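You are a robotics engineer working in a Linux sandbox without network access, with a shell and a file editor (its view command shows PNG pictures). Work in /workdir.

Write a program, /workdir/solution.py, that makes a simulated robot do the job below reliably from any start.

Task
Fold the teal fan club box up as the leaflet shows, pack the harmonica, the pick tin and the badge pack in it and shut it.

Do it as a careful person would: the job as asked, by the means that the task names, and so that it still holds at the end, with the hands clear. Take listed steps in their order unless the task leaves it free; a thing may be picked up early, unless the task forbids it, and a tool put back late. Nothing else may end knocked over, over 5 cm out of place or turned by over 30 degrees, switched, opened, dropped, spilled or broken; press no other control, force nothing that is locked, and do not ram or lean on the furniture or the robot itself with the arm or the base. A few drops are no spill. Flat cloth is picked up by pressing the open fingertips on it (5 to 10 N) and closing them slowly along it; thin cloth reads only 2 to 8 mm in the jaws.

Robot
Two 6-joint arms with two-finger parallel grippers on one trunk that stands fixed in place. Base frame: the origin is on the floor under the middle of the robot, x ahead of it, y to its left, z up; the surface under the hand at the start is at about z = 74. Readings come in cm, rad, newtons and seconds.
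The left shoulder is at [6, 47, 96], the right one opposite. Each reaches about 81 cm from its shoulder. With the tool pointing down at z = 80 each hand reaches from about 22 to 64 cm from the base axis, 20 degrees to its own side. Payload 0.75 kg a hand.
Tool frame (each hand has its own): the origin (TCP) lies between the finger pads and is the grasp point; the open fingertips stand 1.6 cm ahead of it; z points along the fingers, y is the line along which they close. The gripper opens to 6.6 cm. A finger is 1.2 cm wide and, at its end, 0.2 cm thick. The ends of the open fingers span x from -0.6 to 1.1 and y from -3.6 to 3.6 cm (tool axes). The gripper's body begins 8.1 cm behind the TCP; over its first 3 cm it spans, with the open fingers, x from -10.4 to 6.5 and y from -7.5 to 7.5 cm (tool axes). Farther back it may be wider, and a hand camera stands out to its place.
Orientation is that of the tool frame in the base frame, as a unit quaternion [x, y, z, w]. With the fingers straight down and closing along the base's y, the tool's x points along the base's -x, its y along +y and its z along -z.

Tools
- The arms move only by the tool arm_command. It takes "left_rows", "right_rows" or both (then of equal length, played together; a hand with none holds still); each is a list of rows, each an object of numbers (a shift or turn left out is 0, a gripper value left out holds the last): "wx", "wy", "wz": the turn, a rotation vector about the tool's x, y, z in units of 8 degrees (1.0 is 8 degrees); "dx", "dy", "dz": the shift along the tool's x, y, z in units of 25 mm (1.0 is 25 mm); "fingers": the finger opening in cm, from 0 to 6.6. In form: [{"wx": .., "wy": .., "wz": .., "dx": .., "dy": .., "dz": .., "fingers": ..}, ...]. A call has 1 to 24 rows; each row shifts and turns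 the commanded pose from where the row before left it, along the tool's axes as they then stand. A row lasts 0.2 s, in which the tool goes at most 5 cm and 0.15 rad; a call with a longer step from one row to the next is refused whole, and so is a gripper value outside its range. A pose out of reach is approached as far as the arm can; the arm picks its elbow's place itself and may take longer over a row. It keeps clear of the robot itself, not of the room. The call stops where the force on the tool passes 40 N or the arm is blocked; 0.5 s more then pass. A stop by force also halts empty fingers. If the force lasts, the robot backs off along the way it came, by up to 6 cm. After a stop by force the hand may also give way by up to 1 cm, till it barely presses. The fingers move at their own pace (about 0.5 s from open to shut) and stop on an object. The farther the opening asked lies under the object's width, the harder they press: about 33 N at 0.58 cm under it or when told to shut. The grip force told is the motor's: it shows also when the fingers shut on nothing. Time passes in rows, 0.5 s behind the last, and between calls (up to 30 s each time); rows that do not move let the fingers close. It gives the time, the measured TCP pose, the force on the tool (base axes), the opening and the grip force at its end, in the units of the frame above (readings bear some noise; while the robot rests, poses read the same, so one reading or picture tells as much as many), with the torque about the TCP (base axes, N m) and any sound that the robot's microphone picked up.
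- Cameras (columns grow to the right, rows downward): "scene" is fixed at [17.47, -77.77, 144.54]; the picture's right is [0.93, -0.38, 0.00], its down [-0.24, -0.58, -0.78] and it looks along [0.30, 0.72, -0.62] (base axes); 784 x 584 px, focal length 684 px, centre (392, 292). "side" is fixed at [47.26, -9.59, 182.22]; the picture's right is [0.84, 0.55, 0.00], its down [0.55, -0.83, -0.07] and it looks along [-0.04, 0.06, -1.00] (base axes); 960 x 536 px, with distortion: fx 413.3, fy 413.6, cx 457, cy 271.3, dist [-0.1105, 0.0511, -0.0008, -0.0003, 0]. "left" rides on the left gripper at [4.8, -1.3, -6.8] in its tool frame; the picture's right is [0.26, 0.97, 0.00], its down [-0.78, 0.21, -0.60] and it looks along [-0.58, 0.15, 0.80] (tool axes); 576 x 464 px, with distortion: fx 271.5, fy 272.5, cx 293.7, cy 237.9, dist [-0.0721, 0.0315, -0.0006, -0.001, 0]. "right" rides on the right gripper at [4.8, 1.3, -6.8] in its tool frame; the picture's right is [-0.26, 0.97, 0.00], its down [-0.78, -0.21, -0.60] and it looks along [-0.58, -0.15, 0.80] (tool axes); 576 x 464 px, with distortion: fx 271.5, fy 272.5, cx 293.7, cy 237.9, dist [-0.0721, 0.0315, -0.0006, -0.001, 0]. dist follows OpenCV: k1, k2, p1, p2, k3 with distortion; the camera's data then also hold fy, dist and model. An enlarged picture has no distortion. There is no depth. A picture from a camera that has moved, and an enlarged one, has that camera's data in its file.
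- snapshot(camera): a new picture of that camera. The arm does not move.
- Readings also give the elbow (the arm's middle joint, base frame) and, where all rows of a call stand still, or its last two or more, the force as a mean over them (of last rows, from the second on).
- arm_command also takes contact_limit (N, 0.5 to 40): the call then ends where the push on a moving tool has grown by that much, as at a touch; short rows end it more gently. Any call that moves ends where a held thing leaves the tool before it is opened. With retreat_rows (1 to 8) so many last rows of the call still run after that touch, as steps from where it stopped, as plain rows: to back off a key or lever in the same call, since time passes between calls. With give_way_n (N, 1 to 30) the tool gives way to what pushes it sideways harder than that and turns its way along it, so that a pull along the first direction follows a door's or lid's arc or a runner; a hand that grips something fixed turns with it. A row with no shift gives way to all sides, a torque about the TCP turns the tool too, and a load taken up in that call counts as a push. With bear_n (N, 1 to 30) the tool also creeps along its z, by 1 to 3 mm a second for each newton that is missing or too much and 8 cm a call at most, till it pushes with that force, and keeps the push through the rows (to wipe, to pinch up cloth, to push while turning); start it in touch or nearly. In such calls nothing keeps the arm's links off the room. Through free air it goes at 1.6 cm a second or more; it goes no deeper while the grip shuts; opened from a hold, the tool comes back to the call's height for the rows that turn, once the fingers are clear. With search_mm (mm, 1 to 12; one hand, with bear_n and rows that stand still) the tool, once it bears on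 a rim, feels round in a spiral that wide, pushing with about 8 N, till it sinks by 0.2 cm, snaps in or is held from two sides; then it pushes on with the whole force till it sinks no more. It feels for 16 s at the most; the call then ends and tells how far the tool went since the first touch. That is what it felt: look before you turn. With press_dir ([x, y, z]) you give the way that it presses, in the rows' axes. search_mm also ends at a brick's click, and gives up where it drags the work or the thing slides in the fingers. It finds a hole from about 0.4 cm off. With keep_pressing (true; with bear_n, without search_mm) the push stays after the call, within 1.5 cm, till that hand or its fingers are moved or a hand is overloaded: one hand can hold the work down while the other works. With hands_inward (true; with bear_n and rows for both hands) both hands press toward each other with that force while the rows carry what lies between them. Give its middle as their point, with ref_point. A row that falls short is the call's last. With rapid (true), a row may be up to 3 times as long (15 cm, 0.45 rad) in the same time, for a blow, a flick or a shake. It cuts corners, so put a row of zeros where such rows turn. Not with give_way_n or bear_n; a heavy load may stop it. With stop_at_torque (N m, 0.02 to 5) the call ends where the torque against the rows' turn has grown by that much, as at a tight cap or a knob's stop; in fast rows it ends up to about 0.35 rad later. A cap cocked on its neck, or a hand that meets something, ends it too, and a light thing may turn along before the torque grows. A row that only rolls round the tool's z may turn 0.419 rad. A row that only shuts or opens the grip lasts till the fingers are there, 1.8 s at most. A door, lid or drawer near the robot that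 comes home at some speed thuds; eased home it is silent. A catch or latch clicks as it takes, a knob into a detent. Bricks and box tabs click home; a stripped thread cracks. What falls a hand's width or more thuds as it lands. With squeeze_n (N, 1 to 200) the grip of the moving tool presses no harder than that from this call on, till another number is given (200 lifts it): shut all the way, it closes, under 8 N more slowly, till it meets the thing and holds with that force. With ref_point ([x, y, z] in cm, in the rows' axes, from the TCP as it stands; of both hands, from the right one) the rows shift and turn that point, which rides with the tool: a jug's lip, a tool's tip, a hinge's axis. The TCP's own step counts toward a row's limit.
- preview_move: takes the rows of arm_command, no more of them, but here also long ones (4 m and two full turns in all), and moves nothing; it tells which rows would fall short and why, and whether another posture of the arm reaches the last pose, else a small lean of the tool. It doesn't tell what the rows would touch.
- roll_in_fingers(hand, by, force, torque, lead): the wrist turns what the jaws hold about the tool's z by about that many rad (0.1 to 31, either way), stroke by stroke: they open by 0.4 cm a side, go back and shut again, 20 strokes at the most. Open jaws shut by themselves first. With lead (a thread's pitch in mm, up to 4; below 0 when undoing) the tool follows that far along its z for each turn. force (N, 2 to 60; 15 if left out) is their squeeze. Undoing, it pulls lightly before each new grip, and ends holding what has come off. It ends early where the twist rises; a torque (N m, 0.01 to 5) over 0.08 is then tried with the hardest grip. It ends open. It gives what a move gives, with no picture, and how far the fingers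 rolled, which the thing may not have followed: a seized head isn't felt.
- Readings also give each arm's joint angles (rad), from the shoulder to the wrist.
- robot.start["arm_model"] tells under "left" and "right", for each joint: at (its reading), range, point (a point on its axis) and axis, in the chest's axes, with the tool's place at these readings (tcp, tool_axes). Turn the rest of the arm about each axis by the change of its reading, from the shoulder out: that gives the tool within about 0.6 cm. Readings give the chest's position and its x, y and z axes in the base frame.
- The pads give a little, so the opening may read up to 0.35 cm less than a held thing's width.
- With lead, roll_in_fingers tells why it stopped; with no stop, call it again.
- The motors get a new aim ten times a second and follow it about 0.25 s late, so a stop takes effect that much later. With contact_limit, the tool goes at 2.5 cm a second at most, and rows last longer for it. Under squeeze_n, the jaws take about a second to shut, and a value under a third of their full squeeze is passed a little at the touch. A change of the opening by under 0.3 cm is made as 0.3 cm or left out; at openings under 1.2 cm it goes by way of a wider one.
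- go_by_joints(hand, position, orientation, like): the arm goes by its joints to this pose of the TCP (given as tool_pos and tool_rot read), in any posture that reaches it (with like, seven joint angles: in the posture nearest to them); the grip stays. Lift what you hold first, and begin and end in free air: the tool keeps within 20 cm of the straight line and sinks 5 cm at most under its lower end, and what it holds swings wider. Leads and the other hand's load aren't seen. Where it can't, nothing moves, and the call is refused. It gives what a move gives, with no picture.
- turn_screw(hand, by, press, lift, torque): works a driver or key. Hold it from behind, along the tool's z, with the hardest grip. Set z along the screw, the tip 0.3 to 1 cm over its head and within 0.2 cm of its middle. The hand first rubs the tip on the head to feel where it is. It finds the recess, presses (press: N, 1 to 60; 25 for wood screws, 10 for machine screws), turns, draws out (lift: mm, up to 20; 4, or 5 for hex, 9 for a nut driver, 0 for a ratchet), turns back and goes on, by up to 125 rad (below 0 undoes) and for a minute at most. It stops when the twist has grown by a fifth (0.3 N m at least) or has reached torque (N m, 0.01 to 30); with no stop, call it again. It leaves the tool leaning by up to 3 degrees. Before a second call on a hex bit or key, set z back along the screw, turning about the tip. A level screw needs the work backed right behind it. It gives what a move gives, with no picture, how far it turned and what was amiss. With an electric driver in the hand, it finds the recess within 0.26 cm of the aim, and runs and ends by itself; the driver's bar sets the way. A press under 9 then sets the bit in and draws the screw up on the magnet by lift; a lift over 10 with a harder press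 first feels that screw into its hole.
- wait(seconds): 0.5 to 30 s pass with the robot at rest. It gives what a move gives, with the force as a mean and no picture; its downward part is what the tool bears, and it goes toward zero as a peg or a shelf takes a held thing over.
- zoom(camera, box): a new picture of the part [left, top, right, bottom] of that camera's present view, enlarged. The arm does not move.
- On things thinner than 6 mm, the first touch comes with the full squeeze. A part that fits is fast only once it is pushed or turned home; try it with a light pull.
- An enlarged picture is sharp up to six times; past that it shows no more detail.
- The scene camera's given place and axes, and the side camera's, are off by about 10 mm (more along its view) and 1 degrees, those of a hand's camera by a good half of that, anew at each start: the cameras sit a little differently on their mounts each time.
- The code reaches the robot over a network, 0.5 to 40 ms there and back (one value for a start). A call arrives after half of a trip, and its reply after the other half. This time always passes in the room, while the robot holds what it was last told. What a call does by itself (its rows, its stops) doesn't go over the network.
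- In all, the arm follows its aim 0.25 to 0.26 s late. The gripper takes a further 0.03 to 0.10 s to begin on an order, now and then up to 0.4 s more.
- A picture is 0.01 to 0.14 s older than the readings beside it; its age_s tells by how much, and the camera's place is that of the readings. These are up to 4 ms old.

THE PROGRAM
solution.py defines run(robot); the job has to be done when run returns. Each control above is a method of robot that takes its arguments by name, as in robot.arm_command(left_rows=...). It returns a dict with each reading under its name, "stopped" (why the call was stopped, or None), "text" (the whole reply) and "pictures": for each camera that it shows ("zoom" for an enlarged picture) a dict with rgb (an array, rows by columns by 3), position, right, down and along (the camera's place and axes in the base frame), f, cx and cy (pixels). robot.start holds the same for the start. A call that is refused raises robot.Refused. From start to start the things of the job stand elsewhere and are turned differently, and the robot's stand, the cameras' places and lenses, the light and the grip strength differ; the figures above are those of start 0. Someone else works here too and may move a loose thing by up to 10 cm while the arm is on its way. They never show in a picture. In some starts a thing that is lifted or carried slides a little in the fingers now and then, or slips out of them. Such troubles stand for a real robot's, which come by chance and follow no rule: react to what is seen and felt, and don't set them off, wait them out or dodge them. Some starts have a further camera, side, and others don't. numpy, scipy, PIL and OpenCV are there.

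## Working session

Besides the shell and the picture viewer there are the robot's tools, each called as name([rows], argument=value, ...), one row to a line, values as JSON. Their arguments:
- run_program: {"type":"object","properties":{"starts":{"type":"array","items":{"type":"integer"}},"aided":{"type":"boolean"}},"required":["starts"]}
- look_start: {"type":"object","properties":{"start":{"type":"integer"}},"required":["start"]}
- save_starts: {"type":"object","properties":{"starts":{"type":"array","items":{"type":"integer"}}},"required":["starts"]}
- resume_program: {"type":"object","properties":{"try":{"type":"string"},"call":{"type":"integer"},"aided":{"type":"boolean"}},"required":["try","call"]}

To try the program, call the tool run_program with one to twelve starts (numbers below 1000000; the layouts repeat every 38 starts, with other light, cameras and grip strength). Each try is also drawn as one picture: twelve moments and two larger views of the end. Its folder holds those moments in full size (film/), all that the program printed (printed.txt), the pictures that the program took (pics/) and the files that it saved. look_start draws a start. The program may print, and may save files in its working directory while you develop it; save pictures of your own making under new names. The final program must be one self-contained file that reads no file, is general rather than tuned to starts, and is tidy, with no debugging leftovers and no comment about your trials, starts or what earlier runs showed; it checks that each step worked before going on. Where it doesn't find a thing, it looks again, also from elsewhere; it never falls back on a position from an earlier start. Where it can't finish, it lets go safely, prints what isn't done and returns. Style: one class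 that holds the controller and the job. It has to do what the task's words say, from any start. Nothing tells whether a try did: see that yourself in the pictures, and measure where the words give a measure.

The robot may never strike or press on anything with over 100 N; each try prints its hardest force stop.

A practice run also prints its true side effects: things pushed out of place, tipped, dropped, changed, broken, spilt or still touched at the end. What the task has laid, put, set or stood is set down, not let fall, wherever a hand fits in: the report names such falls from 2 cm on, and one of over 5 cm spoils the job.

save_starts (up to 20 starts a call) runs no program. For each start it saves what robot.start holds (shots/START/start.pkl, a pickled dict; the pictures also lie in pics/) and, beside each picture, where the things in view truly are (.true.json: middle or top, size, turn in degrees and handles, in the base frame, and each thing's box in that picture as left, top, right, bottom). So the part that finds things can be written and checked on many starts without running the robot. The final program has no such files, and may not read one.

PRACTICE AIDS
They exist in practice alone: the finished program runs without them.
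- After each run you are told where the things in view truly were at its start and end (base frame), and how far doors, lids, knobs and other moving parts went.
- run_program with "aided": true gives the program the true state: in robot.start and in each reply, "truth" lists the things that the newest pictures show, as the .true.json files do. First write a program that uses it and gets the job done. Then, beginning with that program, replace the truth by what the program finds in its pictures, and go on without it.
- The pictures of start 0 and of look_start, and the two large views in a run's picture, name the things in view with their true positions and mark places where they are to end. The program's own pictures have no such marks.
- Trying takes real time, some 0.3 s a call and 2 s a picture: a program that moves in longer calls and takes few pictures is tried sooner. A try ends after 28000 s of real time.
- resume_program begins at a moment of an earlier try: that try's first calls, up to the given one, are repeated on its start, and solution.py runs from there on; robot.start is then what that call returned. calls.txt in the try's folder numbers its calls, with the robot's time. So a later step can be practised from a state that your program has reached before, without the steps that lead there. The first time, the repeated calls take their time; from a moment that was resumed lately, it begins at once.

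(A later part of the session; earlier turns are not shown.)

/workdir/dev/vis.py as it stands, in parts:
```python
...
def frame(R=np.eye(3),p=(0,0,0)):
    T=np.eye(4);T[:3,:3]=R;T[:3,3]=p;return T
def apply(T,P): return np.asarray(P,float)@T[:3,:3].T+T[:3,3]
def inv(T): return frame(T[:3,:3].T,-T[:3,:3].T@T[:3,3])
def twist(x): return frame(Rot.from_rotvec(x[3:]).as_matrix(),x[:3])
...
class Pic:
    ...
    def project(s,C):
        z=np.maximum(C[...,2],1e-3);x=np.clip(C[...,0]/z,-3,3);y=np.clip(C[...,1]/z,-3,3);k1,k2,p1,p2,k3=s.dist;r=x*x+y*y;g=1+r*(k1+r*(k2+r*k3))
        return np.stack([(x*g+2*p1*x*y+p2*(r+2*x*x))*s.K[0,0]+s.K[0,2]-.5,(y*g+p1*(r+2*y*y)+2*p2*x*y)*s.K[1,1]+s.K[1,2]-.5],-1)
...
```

```bash
cd /workdir; cat > dev/cal3.py <<'E'
import sys,pickle;sys.path.insert(0,'dev')
from vis import *
np.set_printoptions(precision=2,suppress=True,linewidth=200)
X={('005_start2','right'):[.25,-.71,-.04,.2,.63,.19],('005_start2','left'):[-.33,-.11,-.28,.21,.39,.24],('005_start9','right'):[-.03,-.41,-.55,-.33,.37,.41],('005_start9','left'):[.32,.05,-.5,.54,.48,.21]}
ims=[]
for (run,hand),x in X.items():
    st,Bx,out=pickle.load(open(f'/tmp/{run}.pkl','rb'));L=[o for o in out if o[0]==hand]
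    Ms=[inv(frame(Rot.from_quat(rd[hand+'_tool_rot']).as_matrix(),rd[hand+'_tool_pos']))@Pic(j).T for h,j,rd,f in L]
    print(np.mean(Ms,0)[:3].round(4).tolist(),np.std(Ms,0)[:3,3])
    M=Ms[0]@twist(np.r_[x[:3],np.radians(x[3:])]);pic=Pic(L[0][1])
    im=np.median([j['rgb'] for h,j,rd,f in L],0)[...,::-1];im=(255*(im/255)**.5).astype('u1')
    S=4;big=cv2.resize(im[130:290,130:470],None,fx=S,fy=S,interpolation=cv2.INTER_CUBIC)
    for sy in(-1,1):
        for xx in(-.6,.6):
            p=(pic.project(apply(inv(M),[xx,sy*3.3,1.6]))-[130,130]+.5)*S-.5;cv2.circle(big,tuple(p.round().astype(int)),3,(0,0,255),-1)
    ims.append(big)
cv2.imwrite('/tmp/a.png',cv2.resize(np.vstack([np.hstack(ims[:2]),np.hstack(ims[2:])]),None,fx=.65,fy=.65,interpolation=cv2.INTER_AREA))
E
python3 dev/cal3.py
```

```text
[[-0.255, -0.7756, -0.5774, 4.6949], [0.967, -0.2048, -0.1518, 1.3624], [-0.0005, -0.597, 0.8022, -6.7055]] [0.11 0.08 0.05]
[[0.2568, -0.7754, -0.5769, 4.7549], [0.9665, 0.2058, 0.1535, -1.246], [-0.0003, -0.597, 0.8023, -6.7668]] [0.01 0.02 0.02]
[[-0.2564, -0.7755, -0.5769, 4.6734], [0.9666, -0.2063, -0.1523, 1.3137], [-0.0009, -0.5967, 0.8025, -6.696]] [0.08 0.09 0.04]
[[0.2562, -0.7762, -0.576, 4.7527], [0.9666, 0.2056, 0.1528, -1.2488], [-0.0001, -0.5959, 0.803, -6.7766]] [0.02 0.02 0.02]
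```

View /tmp/a.png

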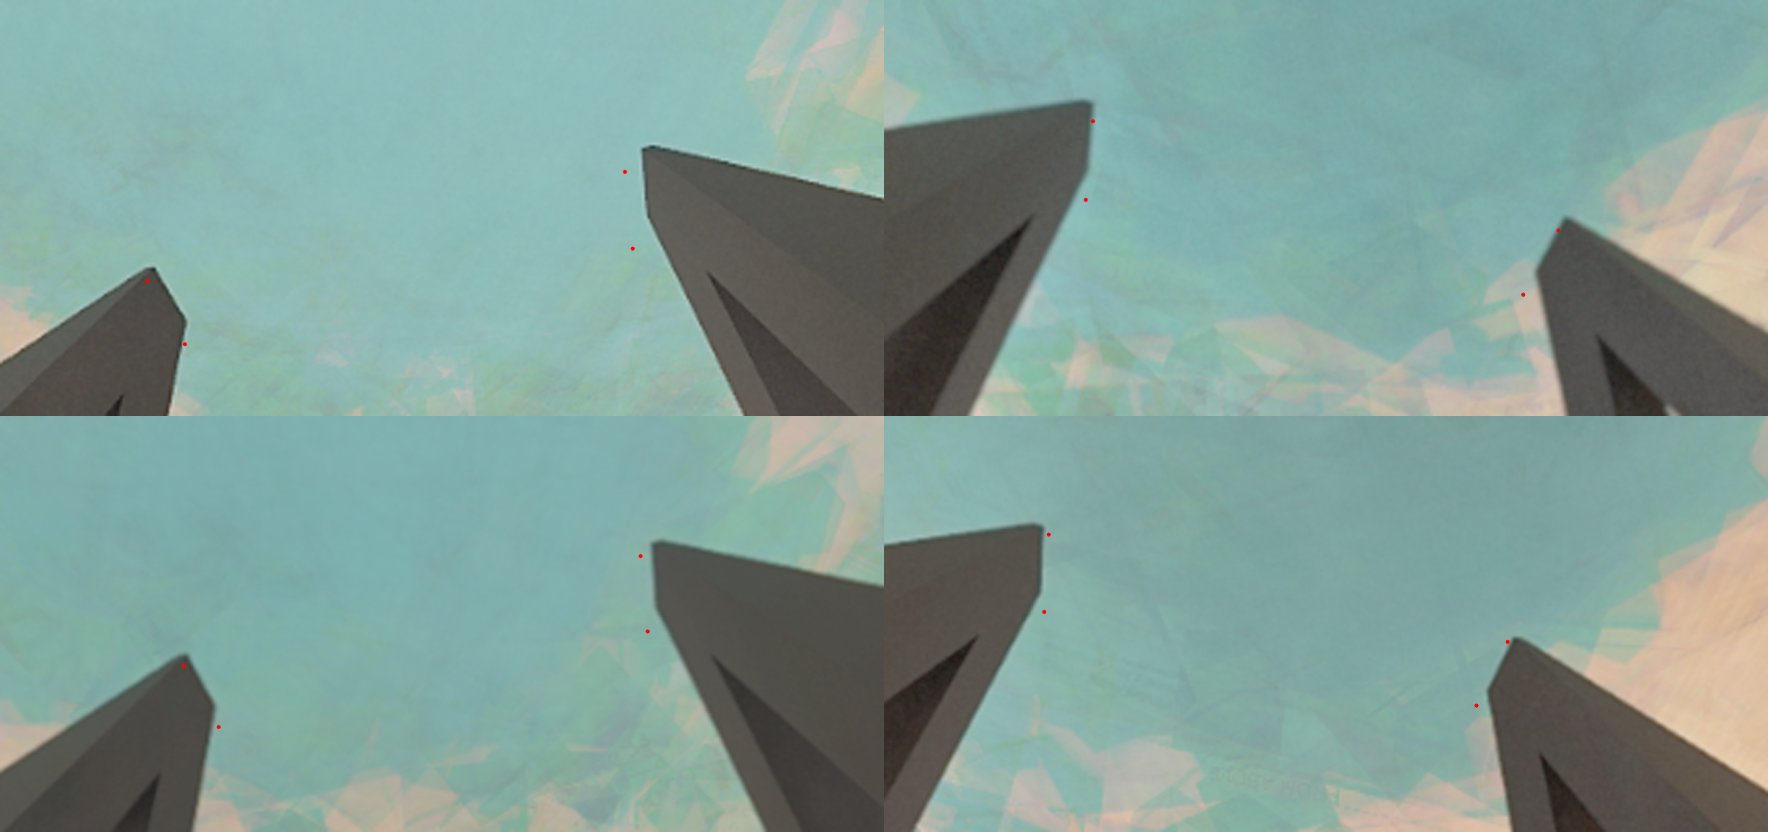

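```bash
cd /workdir; mkdir -p src; cat > src/a_geom.py <<'E'
"""Fold the teal mailer box as its leaflet shows, pack the three gifts and shut the lid.

Lengths are in cm and fold angles in degrees.  The box frame has its origin in the middle
of the floor panel: u points to the far side, v to the front wall, w up.
"""
import cv2
import numpy as np
from scipy.ndimage import gaussian_filter1d
from scipy.spatial.transform import Rotation

TABLE = 74.0
HALF = 0.15  # half the card's thickness
HANDS = ("left", "right")
OPEN = 6.6
TIP = 1.6  # the fingertips' lead over the TCP
DOWN = np.diag([-1.0, 1.0, -1.0])
X, Y, Z = np.eye(3)


class Trouble(Exception):
    """A step could not be done."""


# ---------------------------------------------------------------- geometry

def unit(v):
    v = np.asarray(v, float)
    return v / np.linalg.norm(v)


def turn(vector):
    """Rotation matrix of a rotation vector in radians."""
    return cv2.Rodrigues(np.asarray(vector, float))[0]


def rot(axis, degrees):
    return turn(unit(axis) * np.radians(degrees))


def rotvec(matrix):
    return Rotation.from_matrix(matrix).as_rotvec()


def frame(rotation=np.eye(3), origin=(0, 0, 0)):
    pose = np.eye(4)
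    pose[:3, :3], pose[:3, 3] = rotation, origin
    return pose


def about(point, rotation):
    return frame(rotation, point - rotation @ point)


def inverse(pose):
    return frame(pose[:3, :3].T, -pose[:3, :3].T @ pose[:3, 3])


def carry(pose, points):
    return np.asarray(points, float) @ pose[:3, :3].T + pose[:3, 3]


def twist(six):
    return frame(turn(six[3:]), six[:3])


def polar(degrees):
    return np.array([np.cos(np.radians(degrees)), np.sin(np.radians(degrees))])


def wrap(degrees):
    return (degrees + 180) % 360 - 180


def within(polygon, points):
    a, b = polygon, np.roll(polygon, -1, 0)
    x, y = points[:, :1], points[:, 1:2]
    cut = (b[:, 0] - a[:, 0]) * (y - a[:, 1]) / (b[:, 1] - a[:, 1] + 1e-12) + a[:, 0]
    return (((a[:, 1] > y) != (b[:, 1] > y)) & (x < cut)).sum(1) % 2 == 1


def attitude(lean, spin):
    """Tool axes: fingers down, spun about the vertical, then leant so that they point along lean."""
    return turn(np.radians([lean[1], -lean[0], 0])) @ rot(Z, spin) @ DOWN


def lean_and_spin(rotation):
    along = rotation[:, 2]
    size = np.hypot(*along[:2])
    lean = along[:2] / max(size, 1e-9) * np.degrees(np.arctan2(size, -along[2]))
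    upright = turn(np.radians([-lean[1], lean[0], 0])) @ rotation
    return lean, np.degrees(np.arctan2(-upright[0, 1], upright[1, 1]))


# ---------------------------------------------------------------- the blank

def make_panels():
    """Name -> (parent, point on the crease, crease axis, anticlockwise outline when flat)."""
    def mirrored(half):
        return half + [(-u, v) for u, v in half[::-1]]

    panels = {
        "floor": (None, (0, 0), (1, 0), mirrored([(8.15, -8.66), (8.15, 8.66)])),
        "front": ("floor", (0, 8.66), (1, 0), mirrored([(8.15, 8.66), (8.15, 13.66)])),
        "top": ("front", (0, 13.66), (1, 0), mirrored([(7.82, 13.66), (7.82, 14.32)])),
        "inner": ("top", (0, 14.32), (1, 0), mirrored(
            [(7.82, 14.32), (7.57, 19.1), (6.15, 19.1), (5.95, 19.4), (2.95, 19.4), (2.75, 19.1)])),
        "back": ("floor", (0, -8.66), (-1, 0), mirrored([(8.15, -13.66), (8.15, -8.66)])),
        "lid": ("back", (0, -13.66), (-1, 0), mirrored([(7.82, -29.8), (7.82, -13.66)])),
        "flap": ("lid", (0, -29.8), (-1, 0), mirrored([(6.05, -33.95), (7.2, -29.8)])),
    }
    for name, sign in (("near", -1), ("far", 1)):
        parts = {
            "": ("floor", (8.15, 0), (0, -sign), [(8.15, -8.33), (13.15, -8.33), (13.15, 8.33), (8.15, 8.33)]),
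            " front ear": (name, (0, 8.33), (1, 0),
                           [(8.45, 8.33), (12.98, 8.33), (12.98, 12.15), (12.0, 14.26), (8.45, 14.26)]),
            " back ear": (name, (0, -8.33), (-1, 0),
                          [(8.45, -14.14), (11.98, -14.14), (12.98, -12.1), (12.98, -8.33), (8.45, -8.33)]),
            " wing": ("lid", (7.82, 0), (0, -sign), [(7.82, -29.1), (11.87, -27.6), (11.87, -18.8), (10.92, -16.95),
                                                     (9.83, -15.47), (8.85, -14.68), (7.82, -14.27)]),
        }
        for part, (parent, (u, v), axis, outline) in parts.items():
            panels[name + part] = (parent, (sign * u, v), axis, [(sign * a, b) for a, b in outline][::sign])
    return {name: (parent, np.array([*point, 0.0]), np.array([*axis, 0.0]), np.array(outline, float))
            for name, (parent, point, axis, outline) in panels.items()}


PANELS = make_panels()
NAMES = list(PANELS)
CREASES = NAMES[1:]
SLOTS = [np.array([(u + a * 1.8, 8.0 + b * 0.21) for a, b in ((-1, -1), (-1, 1), (1, 1), (1, -1))])
         for u in (-4.45, 4.45)]


def carried_by(crease, panel):
    return panel is not None and (panel == crease or carried_by(crease, PANELS[panel][0]))


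CARRIES = np.array([[carried_by(crease, panel) for panel in NAMES] for crease in CREASES])


def panel_frames(box, angles):
    frames = {"floor": box}
    for name, angle in zip(CREASES, angles):
        parent, point, axis, _ = PANELS[name]
        frames[name] = frames[parent] @ about(point, rot(axis, angle))
    return np.array([frames[name] for name in NAMES])


def make_edges(step=0.5):
    """Points along all cut edges: panel number, place on the flat blank, direction."""
    outlines = [(k, PANELS[name][3]) for k, name in enumerate(NAMES)] + [(0, slot) for slot in SLOTS]
    panel, place, way = [], [], []
    for k, outline in outlines:
        for a, b in zip(outline, np.roll(outline, -1, 0)):
            count = int(np.linalg.norm(b - a) / step)
            for share in (np.arange(count) + 0.5) / max(count, 1):
                point, along = a + share * (b - a), unit(b - a)
                beyond = (point + 0.05 * np.array([along[1], -along[0]]))[None]
                crease = any(within(other, beyond)[0] for _, other in outlines[:len(NAMES)])
                in_slot = any(within(slot, beyond)[0] for slot in SLOTS)
                panel.append((k, crease and not in_slot))
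                place.append([*point, 0])
                way.append([*along, 0])
    return np.array(panel)[:, 0], np.array(panel)[:, 1] == 1, np.array(place), np.array(way)


EDGE_PANEL, EDGE_IS_CREASE, EDGE_PLACE, EDGE_WAY = make_edges()


def first_hit(frames, eye, rays):
    """How far along each ray the first panel lies, and its number (-1 for none)."""
    depth, which = np.full(len(rays), np.inf), np.full(len(rays), -1)
    for k, pose in enumerate(frames):
        start, way = carry(inverse(pose), eye), rays @ pose[:3, :3]
        for face in (-HALF, HALF):
            reach = (face - start[2]) / np.where(abs(way[:, 2]) < 1e-9, 1e-9, way[:, 2])
            spot = (start + reach[:, None] * way)[:, :2]
            hit = (reach > 0) & (reach < depth) & within(PANELS[NAMES[k]][3], spot)
            if k == 0:
                hit &= ~within(SLOTS[0], spot) & ~within(SLOTS[1], spot)
            depth[hit], which[hit] = reach[hit], k
    return depth, which


# ---------------------------------------------------------------- pictures

def read_picture(data):
    axes = np.column_stack([data["right"], data["down"], data["along"]])
    return {"rgb": data["rgb"],
            "smooth": cv2.GaussianBlur(data["rgb"].astype("f4"), (0, 0), 0.8),
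            "pose": frame(Rotation.from_matrix(axes).as_matrix(), data["position"]),
            "lens": np.array([[data["f"], 0, data["cx"] - 0.5], [0, data.get("fy", data["f"]), data["cy"] - 0.5],
                              [0, 0, 1.0]]),
            "dist": np.array(data.get("dist", np.zeros(5)), float)}


def project(picture, pose, points):
    """Pixels of base-frame points for a camera at pose; far outside the picture for points behind it."""
    local = carry(inverse(pose), points)
    depth = np.maximum(local[..., 2], 1e-3)
    x, y = np.clip(local[..., 0] / depth, -3, 3), np.clip(local[..., 1] / depth, -3, 3)
    k1, k2, p1, p2, k3 = picture["dist"]
    r = x * x + y * y
    gain = 1 + r * (k1 + r * (k2 + r * k3))
    bent = np.stack([x * gain + 2 * p1 * x * y + p2 * (r + 2 * x * x),
                     y * gain + p1 * (r + 2 * y * y) + 2 * p2 * x * y], -1)
    return np.where(local[..., 2:] > 1, bent * np.diag(picture["lens"])[:2] + picture["lens"][:2, 2], -1e4)


def rays_of(picture, pose, pixels):
    flat = cv2.undistortPoints(np.asarray(pixels, float).reshape(-1, 1, 2), picture["lens"], picture["dist"])
    return np.column_stack([flat.reshape(-1, 2), np.ones(len(flat))]) @ pose[:3, :3].T


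def in_view(picture, pixels, margin=3):
    height, width = picture["rgb"].shape[:2]
    return ((pixels > margin) & (pixels < (width - 1 - margin, height - 1 - margin))).all(-1)


def colours_at(picture, pixels):
    return cv2.remap(picture["smooth"], pixels[..., 0].astype("f4"), pixels[..., 1].astype("f4"), cv2.INTER_LINEAR)


def tealness(colours):
    return (colours[..., 1] - colours[..., 0]) / (colours[..., 1] + colours[..., 0] + 12)


def visible_edges(picture, pose, frames):
    """The card's edges that the camera sees: number, point in its panel, pixel, outward normal, panel behind."""
    own = frames[EDGE_PANEL]

    def placed(local):
        return np.einsum("nij,nj->ni", own[:, :3, :3], local) + own[:, :3, 3]

    def pixels_of(local):
        return project(picture, pose, placed(local))

    middle = pixels_of(EDGE_PLACE)
    normal = (pixels_of(EDGE_PLACE + 0.05 * EDGE_WAY) - middle)[:, ::-1] * (1, -1)
    normal /= np.linalg.norm(normal, axis=1)[:, None] + 1e-9
    normal *= np.sign(((pixels_of(EDGE_PLACE + 0.05 * np.cross(EDGE_WAY, Z)) - middle) * normal).sum(1))[:, None]
    outer_face = np.sign(((pixels_of(EDGE_PLACE + 0.05 * Z) - middle) * normal).sum(1))
    local = EDGE_PLACE + HALF * outer_face[:, None] * Z
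    pixels = pixels_of(local)
    index = np.flatnonzero(in_view(picture, pixels) & normal.any(1))
    if len(index) == 0:
        return index, local[index], pixels[index], normal[index], index
    depth, behind = first_hit(frames, pose[:3, 3], rays_of(picture, pose, pixels[index] + normal[index]))
    free = depth > carry(inverse(pose), placed(local)[index])[:, 2] + 0.8
    index = index[free]
    return index, local[index], pixels[index], normal[index], behind[free]


def best_peak(strength, allowed, steps, reach):
    """For each row, the offset of the strongest allowed peak (nearer ones are favoured) and its height."""
    peak = (strength >= np.roll(strength, 1, 1)) & (strength > np.roll(strength, -1, 1))
    score = np.where(peak & allowed & (abs(steps) <= reach), strength * np.exp(-0.5 * (steps / reach) ** 2), 0)
    rows, k = np.arange(len(score)), np.clip(score.argmax(1), 1, len(steps) - 2)
    a, b, c = strength[rows, k - 1], strength[rows, k], strength[rows, k + 1]
    return steps[k] + 0.25 * (a - c) / np.minimum(a - 2 * b + c, -1e-6), score.max(1)


def match_outline(picture, pixels, normals, reach):
    """Search along each normal for the step from card to background: found, offset."""
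    steps = np.arange(-reach - 6, reach + 6.01, 0.5)
    colours = colours_at(picture, pixels[:, None] + steps[None, :, None] * normals[:, None])
    red, teal = colours[..., 0], tealness(colours)
    card_inside = np.maximum.reduce([np.roll(teal, k, 1) for k in (4, 7, 11)]) > 0.1
    table_outside = (np.roll(teal, -3, 1) < 0.03) & (np.roll(red, -3, 1) > 1.25 * np.roll(red, 3, 1) + 4)
    offset, score = best_peak(np.gradient(gaussian_filter1d(red, 1.0, axis=1), axis=1),
                              card_inside & table_outside, steps, reach)
    return score > 1, offset


MAP_ORIGIN, MAP_CELL, MAP_SHAPE = np.array([0.0, -80.0]), 0.5, (200, 280)
MAP_XY = MAP_ORIGIN + MAP_CELL * np.dstack(np.meshgrid(*map(np.arange, MAP_SHAPE), indexing="ij"))


def from_above(picture, pose, height, places=MAP_XY):
    """The picture's colours on a level grid; black where it shows nothing."""
    points = np.dstack([places, np.full(places.shape[:2], height)])
    return colours_at(picture, project(picture, pose, points))


def find_flat_blank(evidence):
    """Best (x, y, yaw) of the flat blank in a map of teal (+) and not teal (-), and its score."""
    best, half = (-np.inf, None), 76
    for yaw in range(-180, 180, 3):
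        mask = np.zeros((2 * half + 1,) * 2, "u1")
        for *_, outline in PANELS.values():
            cells = outline @ rot(Z, yaw)[:2, :2].T / MAP_CELL + half
            cv2.fillPoly(mask, [np.round(cells[:, ::-1]).astype("i4")], 1)
        template = 2.0 * mask - cv2.dilate(mask, np.ones((13, 13), "u1"))
        score = cv2.filter2D(evidence, -1, template / mask.sum(), borderType=cv2.BORDER_CONSTANT)
        cell = np.unravel_index(score.argmax(), score.shape)
        if score[cell] > best[0]:
            best = (score[cell], np.array([*MAP_XY[cell], yaw]))
    return best[1], best[0]

E
cat > src/b_core.py <<'E'

# Layout of the estimate: box (x, y, yaw), fold angles, joint and camera-mount errors of each
# arm, errors of the fixed cameras, and the jitter of the newest picture.
BOX, FOLDS = slice(0, 3), slice(3, 17)
ERRORS = {"left": slice(17, 29), "right": slice(29, 41), "scene": slice(41, 47), "side": slice(47, 53)}
JITTER = slice(53, 59)
ARM_SPREAD = [0.015, 0.015, 0.015, 0.05, 0.05, 0.05] + [0.45] * 3 + [0.01] * 3
FIXED_SPREAD = [1.2, 1.2, 2.0, 0.018, 0.018, 0.018]
JITTER_SPREAD = np.array([0.04] * 3 + [0.002] * 3)
JOINTS = [0, 1, 3, 4, 5, 6]
LAG = np.zeros(6)


class BoxPacker:
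    def __init__(self, robot):
        self.robot = robot
        self.reading = robot.start
        self.arms = {}
        for hand in HANDS:
            model = robot.start["arm_model"][hand]
            self.arms[hand] = {
                "rest": np.array(model["at"])[JOINTS],
                "range": np.array(model["range"])[JOINTS],
                "points": np.array(model["point"])[JOINTS] + robot.start["chest position"],
                "axes": np.array([unit(model["axis"][k]) for k in JOINTS]),
                "tool": frame(Rotation.from_matrix(np.transpose(model["tool_axes"])).as_matrix(),
                              np.add(model["tcp"], robot.start["chest position"]))}
        self.mount = {hand: inverse(self.read_pose(hand)) @ read_picture(robot.start["pictures"][hand])["pose"]
                      for hand in HANDS}
        self.command = {hand: self.read_pose(hand) for hand in HANDS}
        self.aim = {hand: self.read_joints(hand) for hand in HANDS}
        self.lead = {hand: np.zeros(6) for hand in HANDS}
        self.fixed_cameras = [name for name in ("scene", "side") if name in robot.start["pictures"]]
        self.state = np.zeros(59)
        self.cover = np.diag(np.square([3, 3, 4] + [0.3] * 14 + ARM_SPREAD * 2 + FIXED_SPREAD * 2 + [1] * 6))

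    # ------------------------------------------------------------ kinematics

    def read_pose(self, hand):
        return frame(Rotation.from_quat(self.reading[hand + "_tool_rot"]).as_matrix(),
                     self.reading[hand + "_tool_pos"])

    def read_joints(self, hand):
        return np.array(self.reading[hand + "_joint angles"])[JOINTS]

    def forward(self, hand, joints):
        """Tool pose and Jacobian at these joint angles."""
        arm, chain, points, axes = self.arms[hand], np.eye(4), [], []
        for point, axis, angle in zip(arm["points"], arm["axes"], joints - arm["rest"]):
            points.append(carry(chain, point))
            axes.append(chain[:3, :3] @ axis)
            chain = chain @ about(point, turn(axis * angle))
        tool = chain @ arm["tool"]
        return tool, np.hstack([np.cross(axes, tool[:3, 3] - points), axes]).T

    def solve(self, hand, pose, seed):
        """Joint angles near seed that reach pose, or None."""
        joints = seed.copy()
        for _ in range(30):
            tool, jacobian = self.forward(hand, joints)
            miss = np.r_[pose[:3, 3] - tool[:3, 3], rotvec(pose[:3, :3] @ tool[:3, :3].T)]
            if abs(miss[:3]).max() < 0.002 and abs(miss[3:]).max() < 1e-4:
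                return joints
            step = np.linalg.lstsq(jacobian, miss, rcond=None)[0]
            joints += step * min(1, 0.4 / abs(step).max())
            joints[2] = max(joints[2], 0.2)
        return None

    def joint_errors(self, hand):
        return self.state[ERRORS[hand]][:6]

    def tool(self, hand):
        """Where the tool truly is."""
        joints = self.read_joints(hand)
        return (self.forward(hand, joints + self.joint_errors(hand))[0] @ inverse(self.forward(hand, joints)[0])
                @ self.read_pose(hand))

    def posture(self, hand, pose):
        """True joint angles for pose with the elbow up and the wrist unflipped, or None if out of range."""
        arm = self.arms[hand]
        wrist = carry(pose, [0, 0, -20]) - arm["points"][1]
        home = arm["points"][4] - arm["points"][1]
        swing = np.radians(wrap(np.degrees(np.arctan2(wrist[1], wrist[0]) - np.arctan2(home[1], home[0]))))
        seed = np.array([arm["rest"][0] + swing * arm["axes"][0, 2], 0.6, 1.2, 0, 1.3, 0])
        start = self.forward(hand, seed)[0]
        seed[5] += np.radians(wrap(lean_and_spin(pose[:3, :3])[1] - lean_and_spin(start[:3, :3])[1])) \
            * np.sign(arm["axes"][5, 2])
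        joints = self.solve(hand, pose, seed)
        if joints is None:
            return None
        joints[5] = np.radians(wrap(np.degrees(joints[5])))
        inside = (joints > arm["range"][:, 0] + 0.12) & (joints < arm["range"][:, 1] - 0.12)
        return joints if inside.all() and joints[2] > 0.4 else None

    # ------------------------------------------------------------ motion

    def play(self, rows, **options):
        """Send rows ({hand: list}) in calls of at most 24."""
        count = max(map(len, rows.values()))
        for first in range(0, count, 24):
            part = {hand + "_rows": (some + [{"dx": 0}] * (count - len(some)))[first:first + 24]
                    for hand, some in rows.items()}
            self.reading = self.robot.arm_command(**part, **options)
            if self.reading["stopped"]:
                for hand in rows:
                    self.command[hand], self.aim[hand] = self.read_pose(hand), self.read_joints(hand)
                    self.lead[hand] = np.zeros(6)
                return False
        return True

    def rows_to(self, hand, joints):
        """Rows that take the commanded pose to these read joint angles."""
        goal, rows = self.forward(hand, joints)[0], []
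        whole = inverse(self.command[hand]) @ goal
        count = int(max(np.linalg.norm(whole[:3, 3]) / 4.9, np.linalg.norm(rotvec(whole[:3, :3])) / 0.148)) + 1
        for left in range(count, 0, -1):
            rest = inverse(self.command[hand]) @ goal
            shift, spin = rest[:3, 3] / left, rotvec(rest[:3, :3]) / left
            rows.append(dict(zip(("dx", "dy", "dz", "wx", "wy", "wz"), map(float, np.r_[shift / 2.5, np.degrees(spin) / 8]))))
            self.command[hand] = self.command[hand] @ twist(np.r_[shift, spin])
        return rows

    def trace(self, hand, poses, pace):
        """True joint angles, one set a row, along straight lines through poses."""
        joints = self.aim[hand] + self.joint_errors(hand)
        last, track = self.forward(hand, joints)[0], []
        for pose in poses:
            (lean_a, spin_a), (lean_b, spin_b) = lean_and_spin(last[:3, :3]), lean_and_spin(pose[:3, :3])
            spin = wrap(spin_b - spin_a)
            limit = self.arms[hand]["range"][5, 1]
            end = self.posture(hand, pose)
            if end is not None and abs(end[5] - joints[5] - np.radians(spin) * np.sign(self.arms[hand]["axes"][5, 2])) > limit:
                spin -= 360 * np.sign(spin)
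            swing = np.radians(np.hypot(np.linalg.norm(lean_b - lean_a), spin))
            count = int(max(np.linalg.norm(pose[:3, 3] - last[:3, 3]) / pace, swing / min(0.13, 0.08 * pace))) + 1
            for share in np.arange(1, count + 1) / count:
                step = frame(attitude(lean_a + share * (lean_b - lean_a), spin_a + share * spin),
                             last[:3, 3] + share * (pose[:3, 3] - last[:3, 3]))
                joints = self.solve(hand, step, joints)
                if joints is None:
                    raise Trouble(f"the {hand} hand cannot reach {np.round(step[:3, 3], 1)}")
                track.append(joints)
            last = pose
        return track

    def rows_for(self, hand, poses, pace=3.0, fingers=None):
        """Rows through true poses; each joint is led by as much as its friction makes it trail."""
        rows = []
        for joints in self.trace(hand, poses, pace):
            joints = joints - self.joint_errors(hand)
            self.lead[hand] = np.clip(self.lead[hand] + 4 * (joints - self.aim[hand]), -LAG, LAG)
            self.aim[hand] = joints
            rows += self.rows_to(hand, joints + self.lead[hand])
        if fingers is not None:
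            rows[0]["fingers"] = float(fingers)
        return rows

    def move(self, hand, poses, pace=3.0, fingers=None, rest=0, **options):
        return self.play({hand: self.rows_for(hand, poses, pace, fingers) + [{"dx": 0}] * rest}, **options)

    def grip(self, hand, opening, rows=3, **options):
        self.play({hand: [{"fingers": float(opening)}] * rows}, **options)

    # ------------------------------------------------------------ the estimate

    def box(self, state=None):
        x, y, yaw = (self.state if state is None else state)[BOX]
        return frame(rot(Z, yaw), (x, y, TABLE + HALF))

    def fold(self, name):
        return self.state[3 + CREASES.index(name)]

    def frames(self, state=None):
        state = self.state if state is None else state
        return panel_frames(self.box(state), state[FOLDS])

    def forget(self, index, spread, value=None):
        """Widen one entry of the estimate, after something may have moved it."""
        self.cover[index, index] += spread ** 2
        if value is not None:
            self.state[index] = value

    def expect(self, name, angle, spread):
        self.forget(3 + CREASES.index(name), spread, angle)

    def loosen_box(self, shift, yaw):
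        for index, spread in enumerate((shift, shift, yaw)):
            self.forget(index, spread)

    def camera(self, picture, state=None):
        """Where the camera of this picture truly was."""
        state = self.state if state is None else state
        name, pose = picture["camera"], picture["pose"]
        errors = state[ERRORS[name]]
        if name in HANDS:
            joints = picture["joints"]
            pose = self.forward(name, joints + errors[:6])[0] @ inverse(self.forward(name, joints)[0]) @ pose
        return pose @ twist(errors[-6:])

    def label(self, name, data):
        picture = dict(read_picture(data), camera=name)
        if name in HANDS:
            picture["joints"] = self.read_joints(name)
        return picture

    def snap(self, name):
        return self.label(name, self.robot.snapshot(camera=name)["pictures"][name])

    def slopes(self, picture, state, points, normals, panels):
        """Derivatives, by the state, of where points on the panels fall along the pixel normals."""
        pose = self.camera(picture, state) @ twist(state[JITTER])
        here = project(picture, pose, points)
        pull = np.column_stack([((project(picture, pose, points + 1e-3 * axis) - here) * normals).sum(1) / 1e-3
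                                for axis in np.eye(3)])
        moment = np.cross(points, pull)
        slopes, frames = np.zeros((len(points), len(state))), self.frames(state)
        slopes[:, :2] = pull[:, :2]
        slopes[:, 2] = np.radians(np.cross(points - frames[0, :3, 3], pull)[:, 2])
        for k, name in enumerate(CREASES):
            point, axis = carry(frames[k + 1], PANELS[name][1]), frames[k + 1, :3, :3] @ PANELS[name][2]
            slopes[:, 3 + k] = np.radians(np.cross(points - point, pull) @ axis) * CARRIES[k, panels]
        for k in np.r_[ERRORS[picture["camera"]], JITTER]:
            nudged = state.copy()
            nudged[k] += 1e-5
            change = (self.camera(picture, nudged) @ twist(nudged[JITTER]) @ inverse(pose) - np.eye(4)) / 1e-5
            slopes[:, k] = -pull @ change[:3, 3] - moment @ change[(2, 0, 1), (1, 2, 0)]
        return slopes

    def track(self, picture):
        """Fit the estimate to the card's edges in a picture.  Gives the number of edge points that fit."""
        prior, cover = self.state.copy(), self.cover.copy()
        prior[JITTER], cover[JITTER], cover[:, JITTER] = 0, 0, 0
        cover[JITTER, JITTER] = np.diag(JITTER_SPREAD ** 2)
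        trust, state, width = np.linalg.inv(cover), prior.copy(), None
        for shrink in (1, 0.7, 0.45, 0.3, 0.18, 0.1, 0, 0):
            frames = self.frames(state)
            index, local, pixels, normals, behind = visible_edges(
                picture, self.camera(picture, state) @ twist(state[JITTER]), frames)
            index, local, pixels, normals = (a[behind < 0] for a in (index, local, pixels, normals))
            if len(index) < 12:
                return 0
            panels = EDGE_PANEL[index]

            def placed(guess):
                own = self.frames(guess)[panels]
                return np.einsum("nij,nj->ni", own[:, :3, :3], local) + own[:, :3, 3]

            slopes = self.slopes(picture, state, placed(state), normals, panels)
            width = np.sqrt(np.einsum("ni,ij,nj->n", slopes, cover, slopes))
            reach = max(3.0, shrink * min(50, 2 * np.percentile(width, 80)))
            found, offset = match_outline(picture, pixels, normals, reach)
            found &= abs(offset - slopes @ (prior - state)) < 3.5 * width + 2
            if found.sum() < 12:
                return 0
            goal = pixels + offset[:, None] * normals
            for scale in np.maximum(0.7, reach / np.array([3, 5, 8])):
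                pose = self.camera(picture, state) @ twist(state[JITTER])
                miss = ((project(picture, pose, placed(state)) - goal) * normals).sum(1)
                weight = found / (1 + (miss / scale) ** 2) / (2 * scale) ** 2
                total = trust + slopes.T @ (slopes * weight[:, None])
                state = state - np.linalg.solve(total, slopes.T @ (weight * miss) + trust @ (state - prior))
        self.state, self.cover = state, np.linalg.inv(total)
        return int((found & (abs(miss) < 1.5)).sum())

    def locate_blank(self, pictures):
        evidence = np.zeros(MAP_SHAPE)
        for picture in pictures:
            colours = from_above(picture, self.camera(picture), TABLE)
            teal = tealness(colours)
            evidence += (teal > 0.12) * 1.0 - ((teal < -0.04) & (colours[..., 0] > 60))
        place, score = find_flat_blank(np.clip(evidence, -1, 1))
        self.state[BOX] = place
        return score
E
cat > dev/t_find.py <<'E'
import pickle,json,types,time,sys
src=open('src/a_geom.py').read()+open('src/b_core.py').read();exec(src)
np.set_printoptions(precision=2,suppress=True,linewidth=200)
for s in range(20):
    d=pickle.load(open(f'shots/{s}/start.pkl','rb'));t0=time.time()
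    b=[o for o in json.load(open(f'shots/{s}/pics/000_scene.true.json'))['things'] if o['name']=='teal fan club box'][0]
    J=BoxPacker(types.SimpleNamespace(start=d));pics=[J.label(n,d['pictures'][n]) for n in('scene','right','left')]
    sc=J.locate_blank(pics);tr=np.r_[b['centre'][:2],wrap(b['yaw']+180)];e0=J.state[BOX]-tr
    n=[J.track(p) for p in pics]
    print(s,round(sc,2),e0,n,J.state[BOX]-tr,np.sqrt(np.diag(J.cover))[:3],round(time.time()-t0,1), abs(J.posture('right',J.read_pose('right'))-J.read_joints('right')).max().round(3),abs(J.posture('left',J.read_pose('left'))-J.read_joints('left')).max().round(3))
E
python3 dev/t_find.py
```

```text
0 1.25 [-2.3  2.1  0. ] [307, 257, 90] [ 0.33  0.11 -0.33] [0.56 0.57 0.65] 0.7 0.002 0.002
1 1.01 [  -1.3  -12.7 -179. ] [96, 84, 21] [   0.67  -15.33 -183.49] [0.8  0.75 0.74] 0.7 0.002 0.002
2 1.26 [0.7 0.8 0. ] [339, 279, 119] [1.17 0.39 0.01] [0.51 0.49 0.65] 0.7 0.002 0.001
3 1.23 [-0.5 -0.7  0. ] [331, 237, 40] [-0.48  0.66  0.33] [0.59 0.56 0.7 ] 0.7 0.001 0.001
4 1.31 [-1.1 -1.3  1. ] [320, 253, 0] [ 0.43 -0.38  0.24] [0.63 0.69 0.77] 0.6 0.002 0.002
5 1.12 [1.9 0.9 1. ] [257, 184, 70] [ 0.6   0.14 -0.24] [0.6  0.5  0.69] 0.7 0.001 0.001
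6 1.14 [-0.7  1.3 -3. ] [309, 224, 82] [ 0.03  0.3  -0.28] [0.51 0.49 0.64] 0.7 0.002 0.002
7 1.05 [2.4 1.5 1. ] [186, 160, 78] [ 0.51  0.2  -0.04] [0.54 0.52 0.72] 0.7 0.002 0.001
8 1.37 [-0.1 -1.5  1. ] [275, 223, 79] [ 1.27 -0.7  -0.15] [0.59 0.5  0.68] 0.7 0.004 0.001
9 1.04 [ 0.2 -1.6 -5. ] [309, 255, 81] [ 0.75  0.7  -0.13] [0.58 0.49 0.69] 0.7 0.002 0.001
10 1.13 [-0.3  0.4 -5. ] [269, 252, 66] [-0.33  0.53 -0.38] [0.61 0.52 0.7 ] 0.7 0.002 0.001
11 1.23 [ 1.2 -0.7  2. ] [310, 251, 64] [ 0.49 -0.04 -0.04] [0.65 0.53 0.74] 0.7 0.001 0.001
12 1.23 [ 0.5 -1.7 -2. ] [341, 253, 39] [ 0.44 -0.08 -0.32] [0.59 0.66 0.71] 0.7 0.003 0.003
13 1.24 [-1.1 -2.   1. ] [319, 287, 95] [0.73 0.63 0.05] [0.47 0.49 0.61] 0.7 0.002 0.002
14 1.1 [ 1.8 -0.2  0. ] [327, 296, 63] [ 1.32 -0.13 -0.48] [0.57 0.53 0.72] 0.7 0.002 0.001
15 1.29 [ 0.9 -0.5 -2. ] [291, 255, 109] [ 0.7   0.5  -0.89] [0.52 0.53 0.65] 0.7 0.001 0.002
16 1.29 [-0.4 -0.5  1. ] [340, 290, 94] [0.07 0.42 0.12] [0.5  0.52 0.67] 0.7 0.003 0.003
17 1.31 [-0.7  1.   1. ] [346, 241, 100] [ 1.25 -0.07 -0.81] [0.5  0.46 0.59] 0.7 0.002 0.002
18 1.26 [-0.5  1.2  1. ] [339, 179, 29] [ 0.46  0.05 -0.03] [0.64 0.57 0.67] 0.6 0.003 0.002
19 1.23 [ 1.  -2.2  0. ] [321, 256, 64] [-0.2   0.15 -0.44] [0.54 0.51 0.64] 0.7 0.001 0.001
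```

```bash
cd /workdir; cat > dev/harness.py <<'E'

import pickle, base64, zlib, traceback, time
np.set_printoptions(precision=2, suppress=True, linewidth=220)
SHORT = {'right side':'near','left side':'far','right front ear':'near front ear','left front ear':'far front ear','right back ear':'near back ear','left back ear':'far back ear','front wall':'front','wall top':'top','inner wall':'inner','back wall':'back','lid':'lid','lid flap':'flap','right lid wing':'near wing','left lid wing':'far wing'}
class Proxy:
    def __init__(s, robot, n0=0):
        s.r, s.start, s.Refused, s.n, s.truth, s.fresh = robot, robot.start, robot.Refused, n0, {}, {}
        s.take(robot.start)
    def take(s, r):
        if 'truth' in r:
            s.fresh = {}
            for o in r['truth']:
                n = o['name'].replace('teal fan club box', '').strip() or 'box'
                s.truth[SHORT.get(n, n)] = s.fresh[SHORT.get(n, n)] = o
    def __getattr__(s, name):
        def f(**k):
            s.n += 1
            r = getattr(s.r, name)(**k); s.take(r)
            if r.get('stopped'): print('   STOPPED call', s.n, r['stopped'])
            for l in r['text'].split('\n'):
                if any(w in l.lower() for w in ('sound', 'click', 'thud', 'hear', 'short', 'crack')): print('   NOTE call', s.n, l[:200])
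            return r
        return f
class Dev(BoxPacker):
    def __init__(s, robot, saved=None):
        s.log, s.moves = [], []
        if saved:
            s.__dict__.update(pickle.loads(zlib.decompress(base64.b64decode(saved)))); s.robot = Proxy(robot, s.n0)
        else:
            BoxPacker.__init__(s, Proxy(robot))
    def checkpoint(s, name):
        s.n0 = s.robot.n
        d = {k: v for k, v in s.__dict__.items() if k not in ('robot', 'log', 'moves')}
        d['reading'] = {k: v for k, v in s.reading.items() if k not in ('pictures', 'truth')}
        pickle.dump(d, open(f'ck_{name}.pkl', 'wb')); print('== checkpoint', name, 'call', s.n0, 't', s.reading['time'])
    def play(s, rows, **o):
        ok = BoxPacker.play(s, rows, **o)
        for h in rows: s.moves.append((s.robot.n, h, s.aim[h].copy(), s.lead[h].copy(), s.read_joints(h), s.read_pose(h), s.command[h].copy(), s.reading[h+'_ft_force']))
        return ok
    def snap(s, name):
        p = BoxPacker.snap(s, name); p['call'] = s.robot.n
        s.log.append(dict({k: v for k, v in p.items() if k != 'smooth'}, state=s.state.copy(), cover=s.cover.copy(), truth=dict(s.robot.fresh), reading={k: v for k, v in s.reading.items() if k not in ('pictures', 'truth', 'text')}))
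        return p
    def track(s, p, *a, **k):
        n = BoxPacker.track(s, p, *a, **k)
        if s.log and s.log[-1].get('call') == p.get('call'): s.log[-1].update(after=s.state.copy(), n=n)
        return n
    def tr(s, tag=''):
        t = s.robot.fresh; b = t.get('box')
        print('  ', tag, 'call', s.robot.n, 'true', b and (b['centre'], wrap(b['yaw']+180), b['tilt']), {k: round(t[k]['now']) for k in CREASES if k in t and abs(t[k]['now']) >= .5}, 'est', s.state[BOX])
    def cheat(s):
        for k in CREASES:
            if k in s.robot.fresh: s.state[3+CREASES.index(k)] = s.robot.fresh[k]['now']
    def say(s, hand, tag='', point=(0, 0, TIP)):
        T = s.tool(hand); A = s.forward(hand, s.aim[hand]+s.joint_errors(hand))[0]; I = inverse(s.box())
        print('  ', tag, hand, 'aim', carry(I@A, point), 'is', carry(I@T, point), 'F', np.array(s.reading[hand+'_ft_force'])@s.box()[:3,:3], 'w', s.reading[hand+'_grip_width'], s.reading[hand+'_grasp_force'])
    def dump(s):
        pickle.dump(dict(log=s.log, moves=s.moves, arms=s.arms, mount=s.mount), open('log.pkl', 'wb'))
def run(robot):
    j = Dev(robot, SAVED)
    try: experiment(j)
    except Exception: print(traceback.format_exc())
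    j.dump(); print('\n' * 3000)
E
cat > dev/build.py <<'E'
import sys,glob,base64,zlib
# build.py exp.py [checkpoint.pkl]  |  build.py final
src=''.join(open(f).read() for f in sorted(glob.glob('/workdir/src/*.py')))
if sys.argv[1]!='final':
    saved=base64.b64encode(zlib.compress(open(sys.argv[2],'rb').read())).decode() if len(sys.argv)>2 else None
    src+=open('/workdir/dev/harness.py').read()+f'SAVED={saved!r}\n'+open(sys.argv[1]).read()
compile(src,'s','exec');open('/workdir/solution.py','w').write(src)
E
cat > dev/pr.sh <<'E'
#!/bin/bash
# print the newest run's output
n=$(ls /workdir/runs | tail -1 | cut -c1-3)
for d in /workdir/runs/${n}_*; do echo "#### $d"; grep -v '^$' $d/printed.txt | tail -n ${1:-80}; done; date
E
chmod +x dev/pr.sh
cat > dev/e1.py <<'E'
def calib(j):
    pics=[j.label(n,j.robot.start['pictures'][n]) for n in j.fixed_cameras+['right','left']]
    j.locate_blank(pics);print([j.track(p) for p in pics])
    for h in HANDS:
        T=j.read_pose(h);j.reading=j.robot.go_by_joints(hand=h,position=T[:3,3].tolist(),orientation=Rotation.from_matrix(T[:3,:3]).as_quat().tolist())
    c=j.state[:2]
    j.move('left',[frame(attitude((0,0),-20),(30,28,100))])
    for dx,dy,z,lean,spin in[(-6,-6,88,(0,0),0),(-6,4,86,(15,15),-60),(-4,-12,84,(25,-10),40),(-8,-2,84,(-10,20),110),(-4,-14,88,(0,0),170),(-8,6,83,(0,30),60)]:
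        j.move('right',[frame(attitude(lean,spin),(np.clip(c[0]+dx,30,42),c[1]+dy,z))],rest=2);print(j.track(j.snap('right')),j.state[BOX],np.sqrt(np.diag(j.cover))[:3])
    for f in(4.4,2.2,0,6.6): j.grip('right',f);j.snap('right')
    j.move('right',[frame(attitude((0,0),20),(30,-35,100))])
    for dx,dy,z,lean,spin in[(-8,16,88,(5,-10),-50),(-4,14,85,(25,-20),20),(-8,12,84,(0,-35),-100),(-8,14,86,(15,-15),-170),(-8,10,83,(30,-25),-50)]:
        j.move('left',[frame(attitude(lean,spin),(np.clip(c[0]+dx,30,42),c[1]+dy,z))],rest=2);print(j.track(j.snap('left')),j.state[BOX],np.sqrt(np.diag(j.cover))[:3])
    for f in(4.4,2.2,0,6.6): j.grip('left',f);j.snap('left')
    j.move('left',[frame(attitude((0,0),-20),(30,28,100))])
    for h in HANDS:print(h,np.degrees(j.state[ERRORS[h]][:6]),j.state[ERRORS[h]][6:9],np.sqrt(np.diag(j.cover))[ERRORS[h]][6:9])
    j.tr()
def experiment(j):
    calib(j);j.checkpoint('cal')
    def at(T,uvw,spin=0): return T@frame(attitude((0,0),spin),uvw)
    B=j.box();goal=frame(rot(Z,0),(38,-12,TABLE+HALF))
    j.move('right',[at(B,(0,-7,6))]);j.say('right')
    for dz in(0,-1,-2):
        j.move('right',[at(B,(0,-7,TIP+HALF+dz))],pace=1,rest=2);j.say('right')
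    j.move('right',[at(goal,(0,-7,TIP+HALF-2))],pace=.8,rest=2);j.say('right')
    j.move('right',[at(goal,(0,-7,10))],rest=2)
    j.loosen_box(3,10);j.state[BOX]=(38,-12,0)
    print(j.track(j.snap('scene')),j.track(j.snap('right')));j.tr()
    j.checkpoint('drag')
E
python3 dev/build.py dev/e1.py
```

```text
(no output)
```

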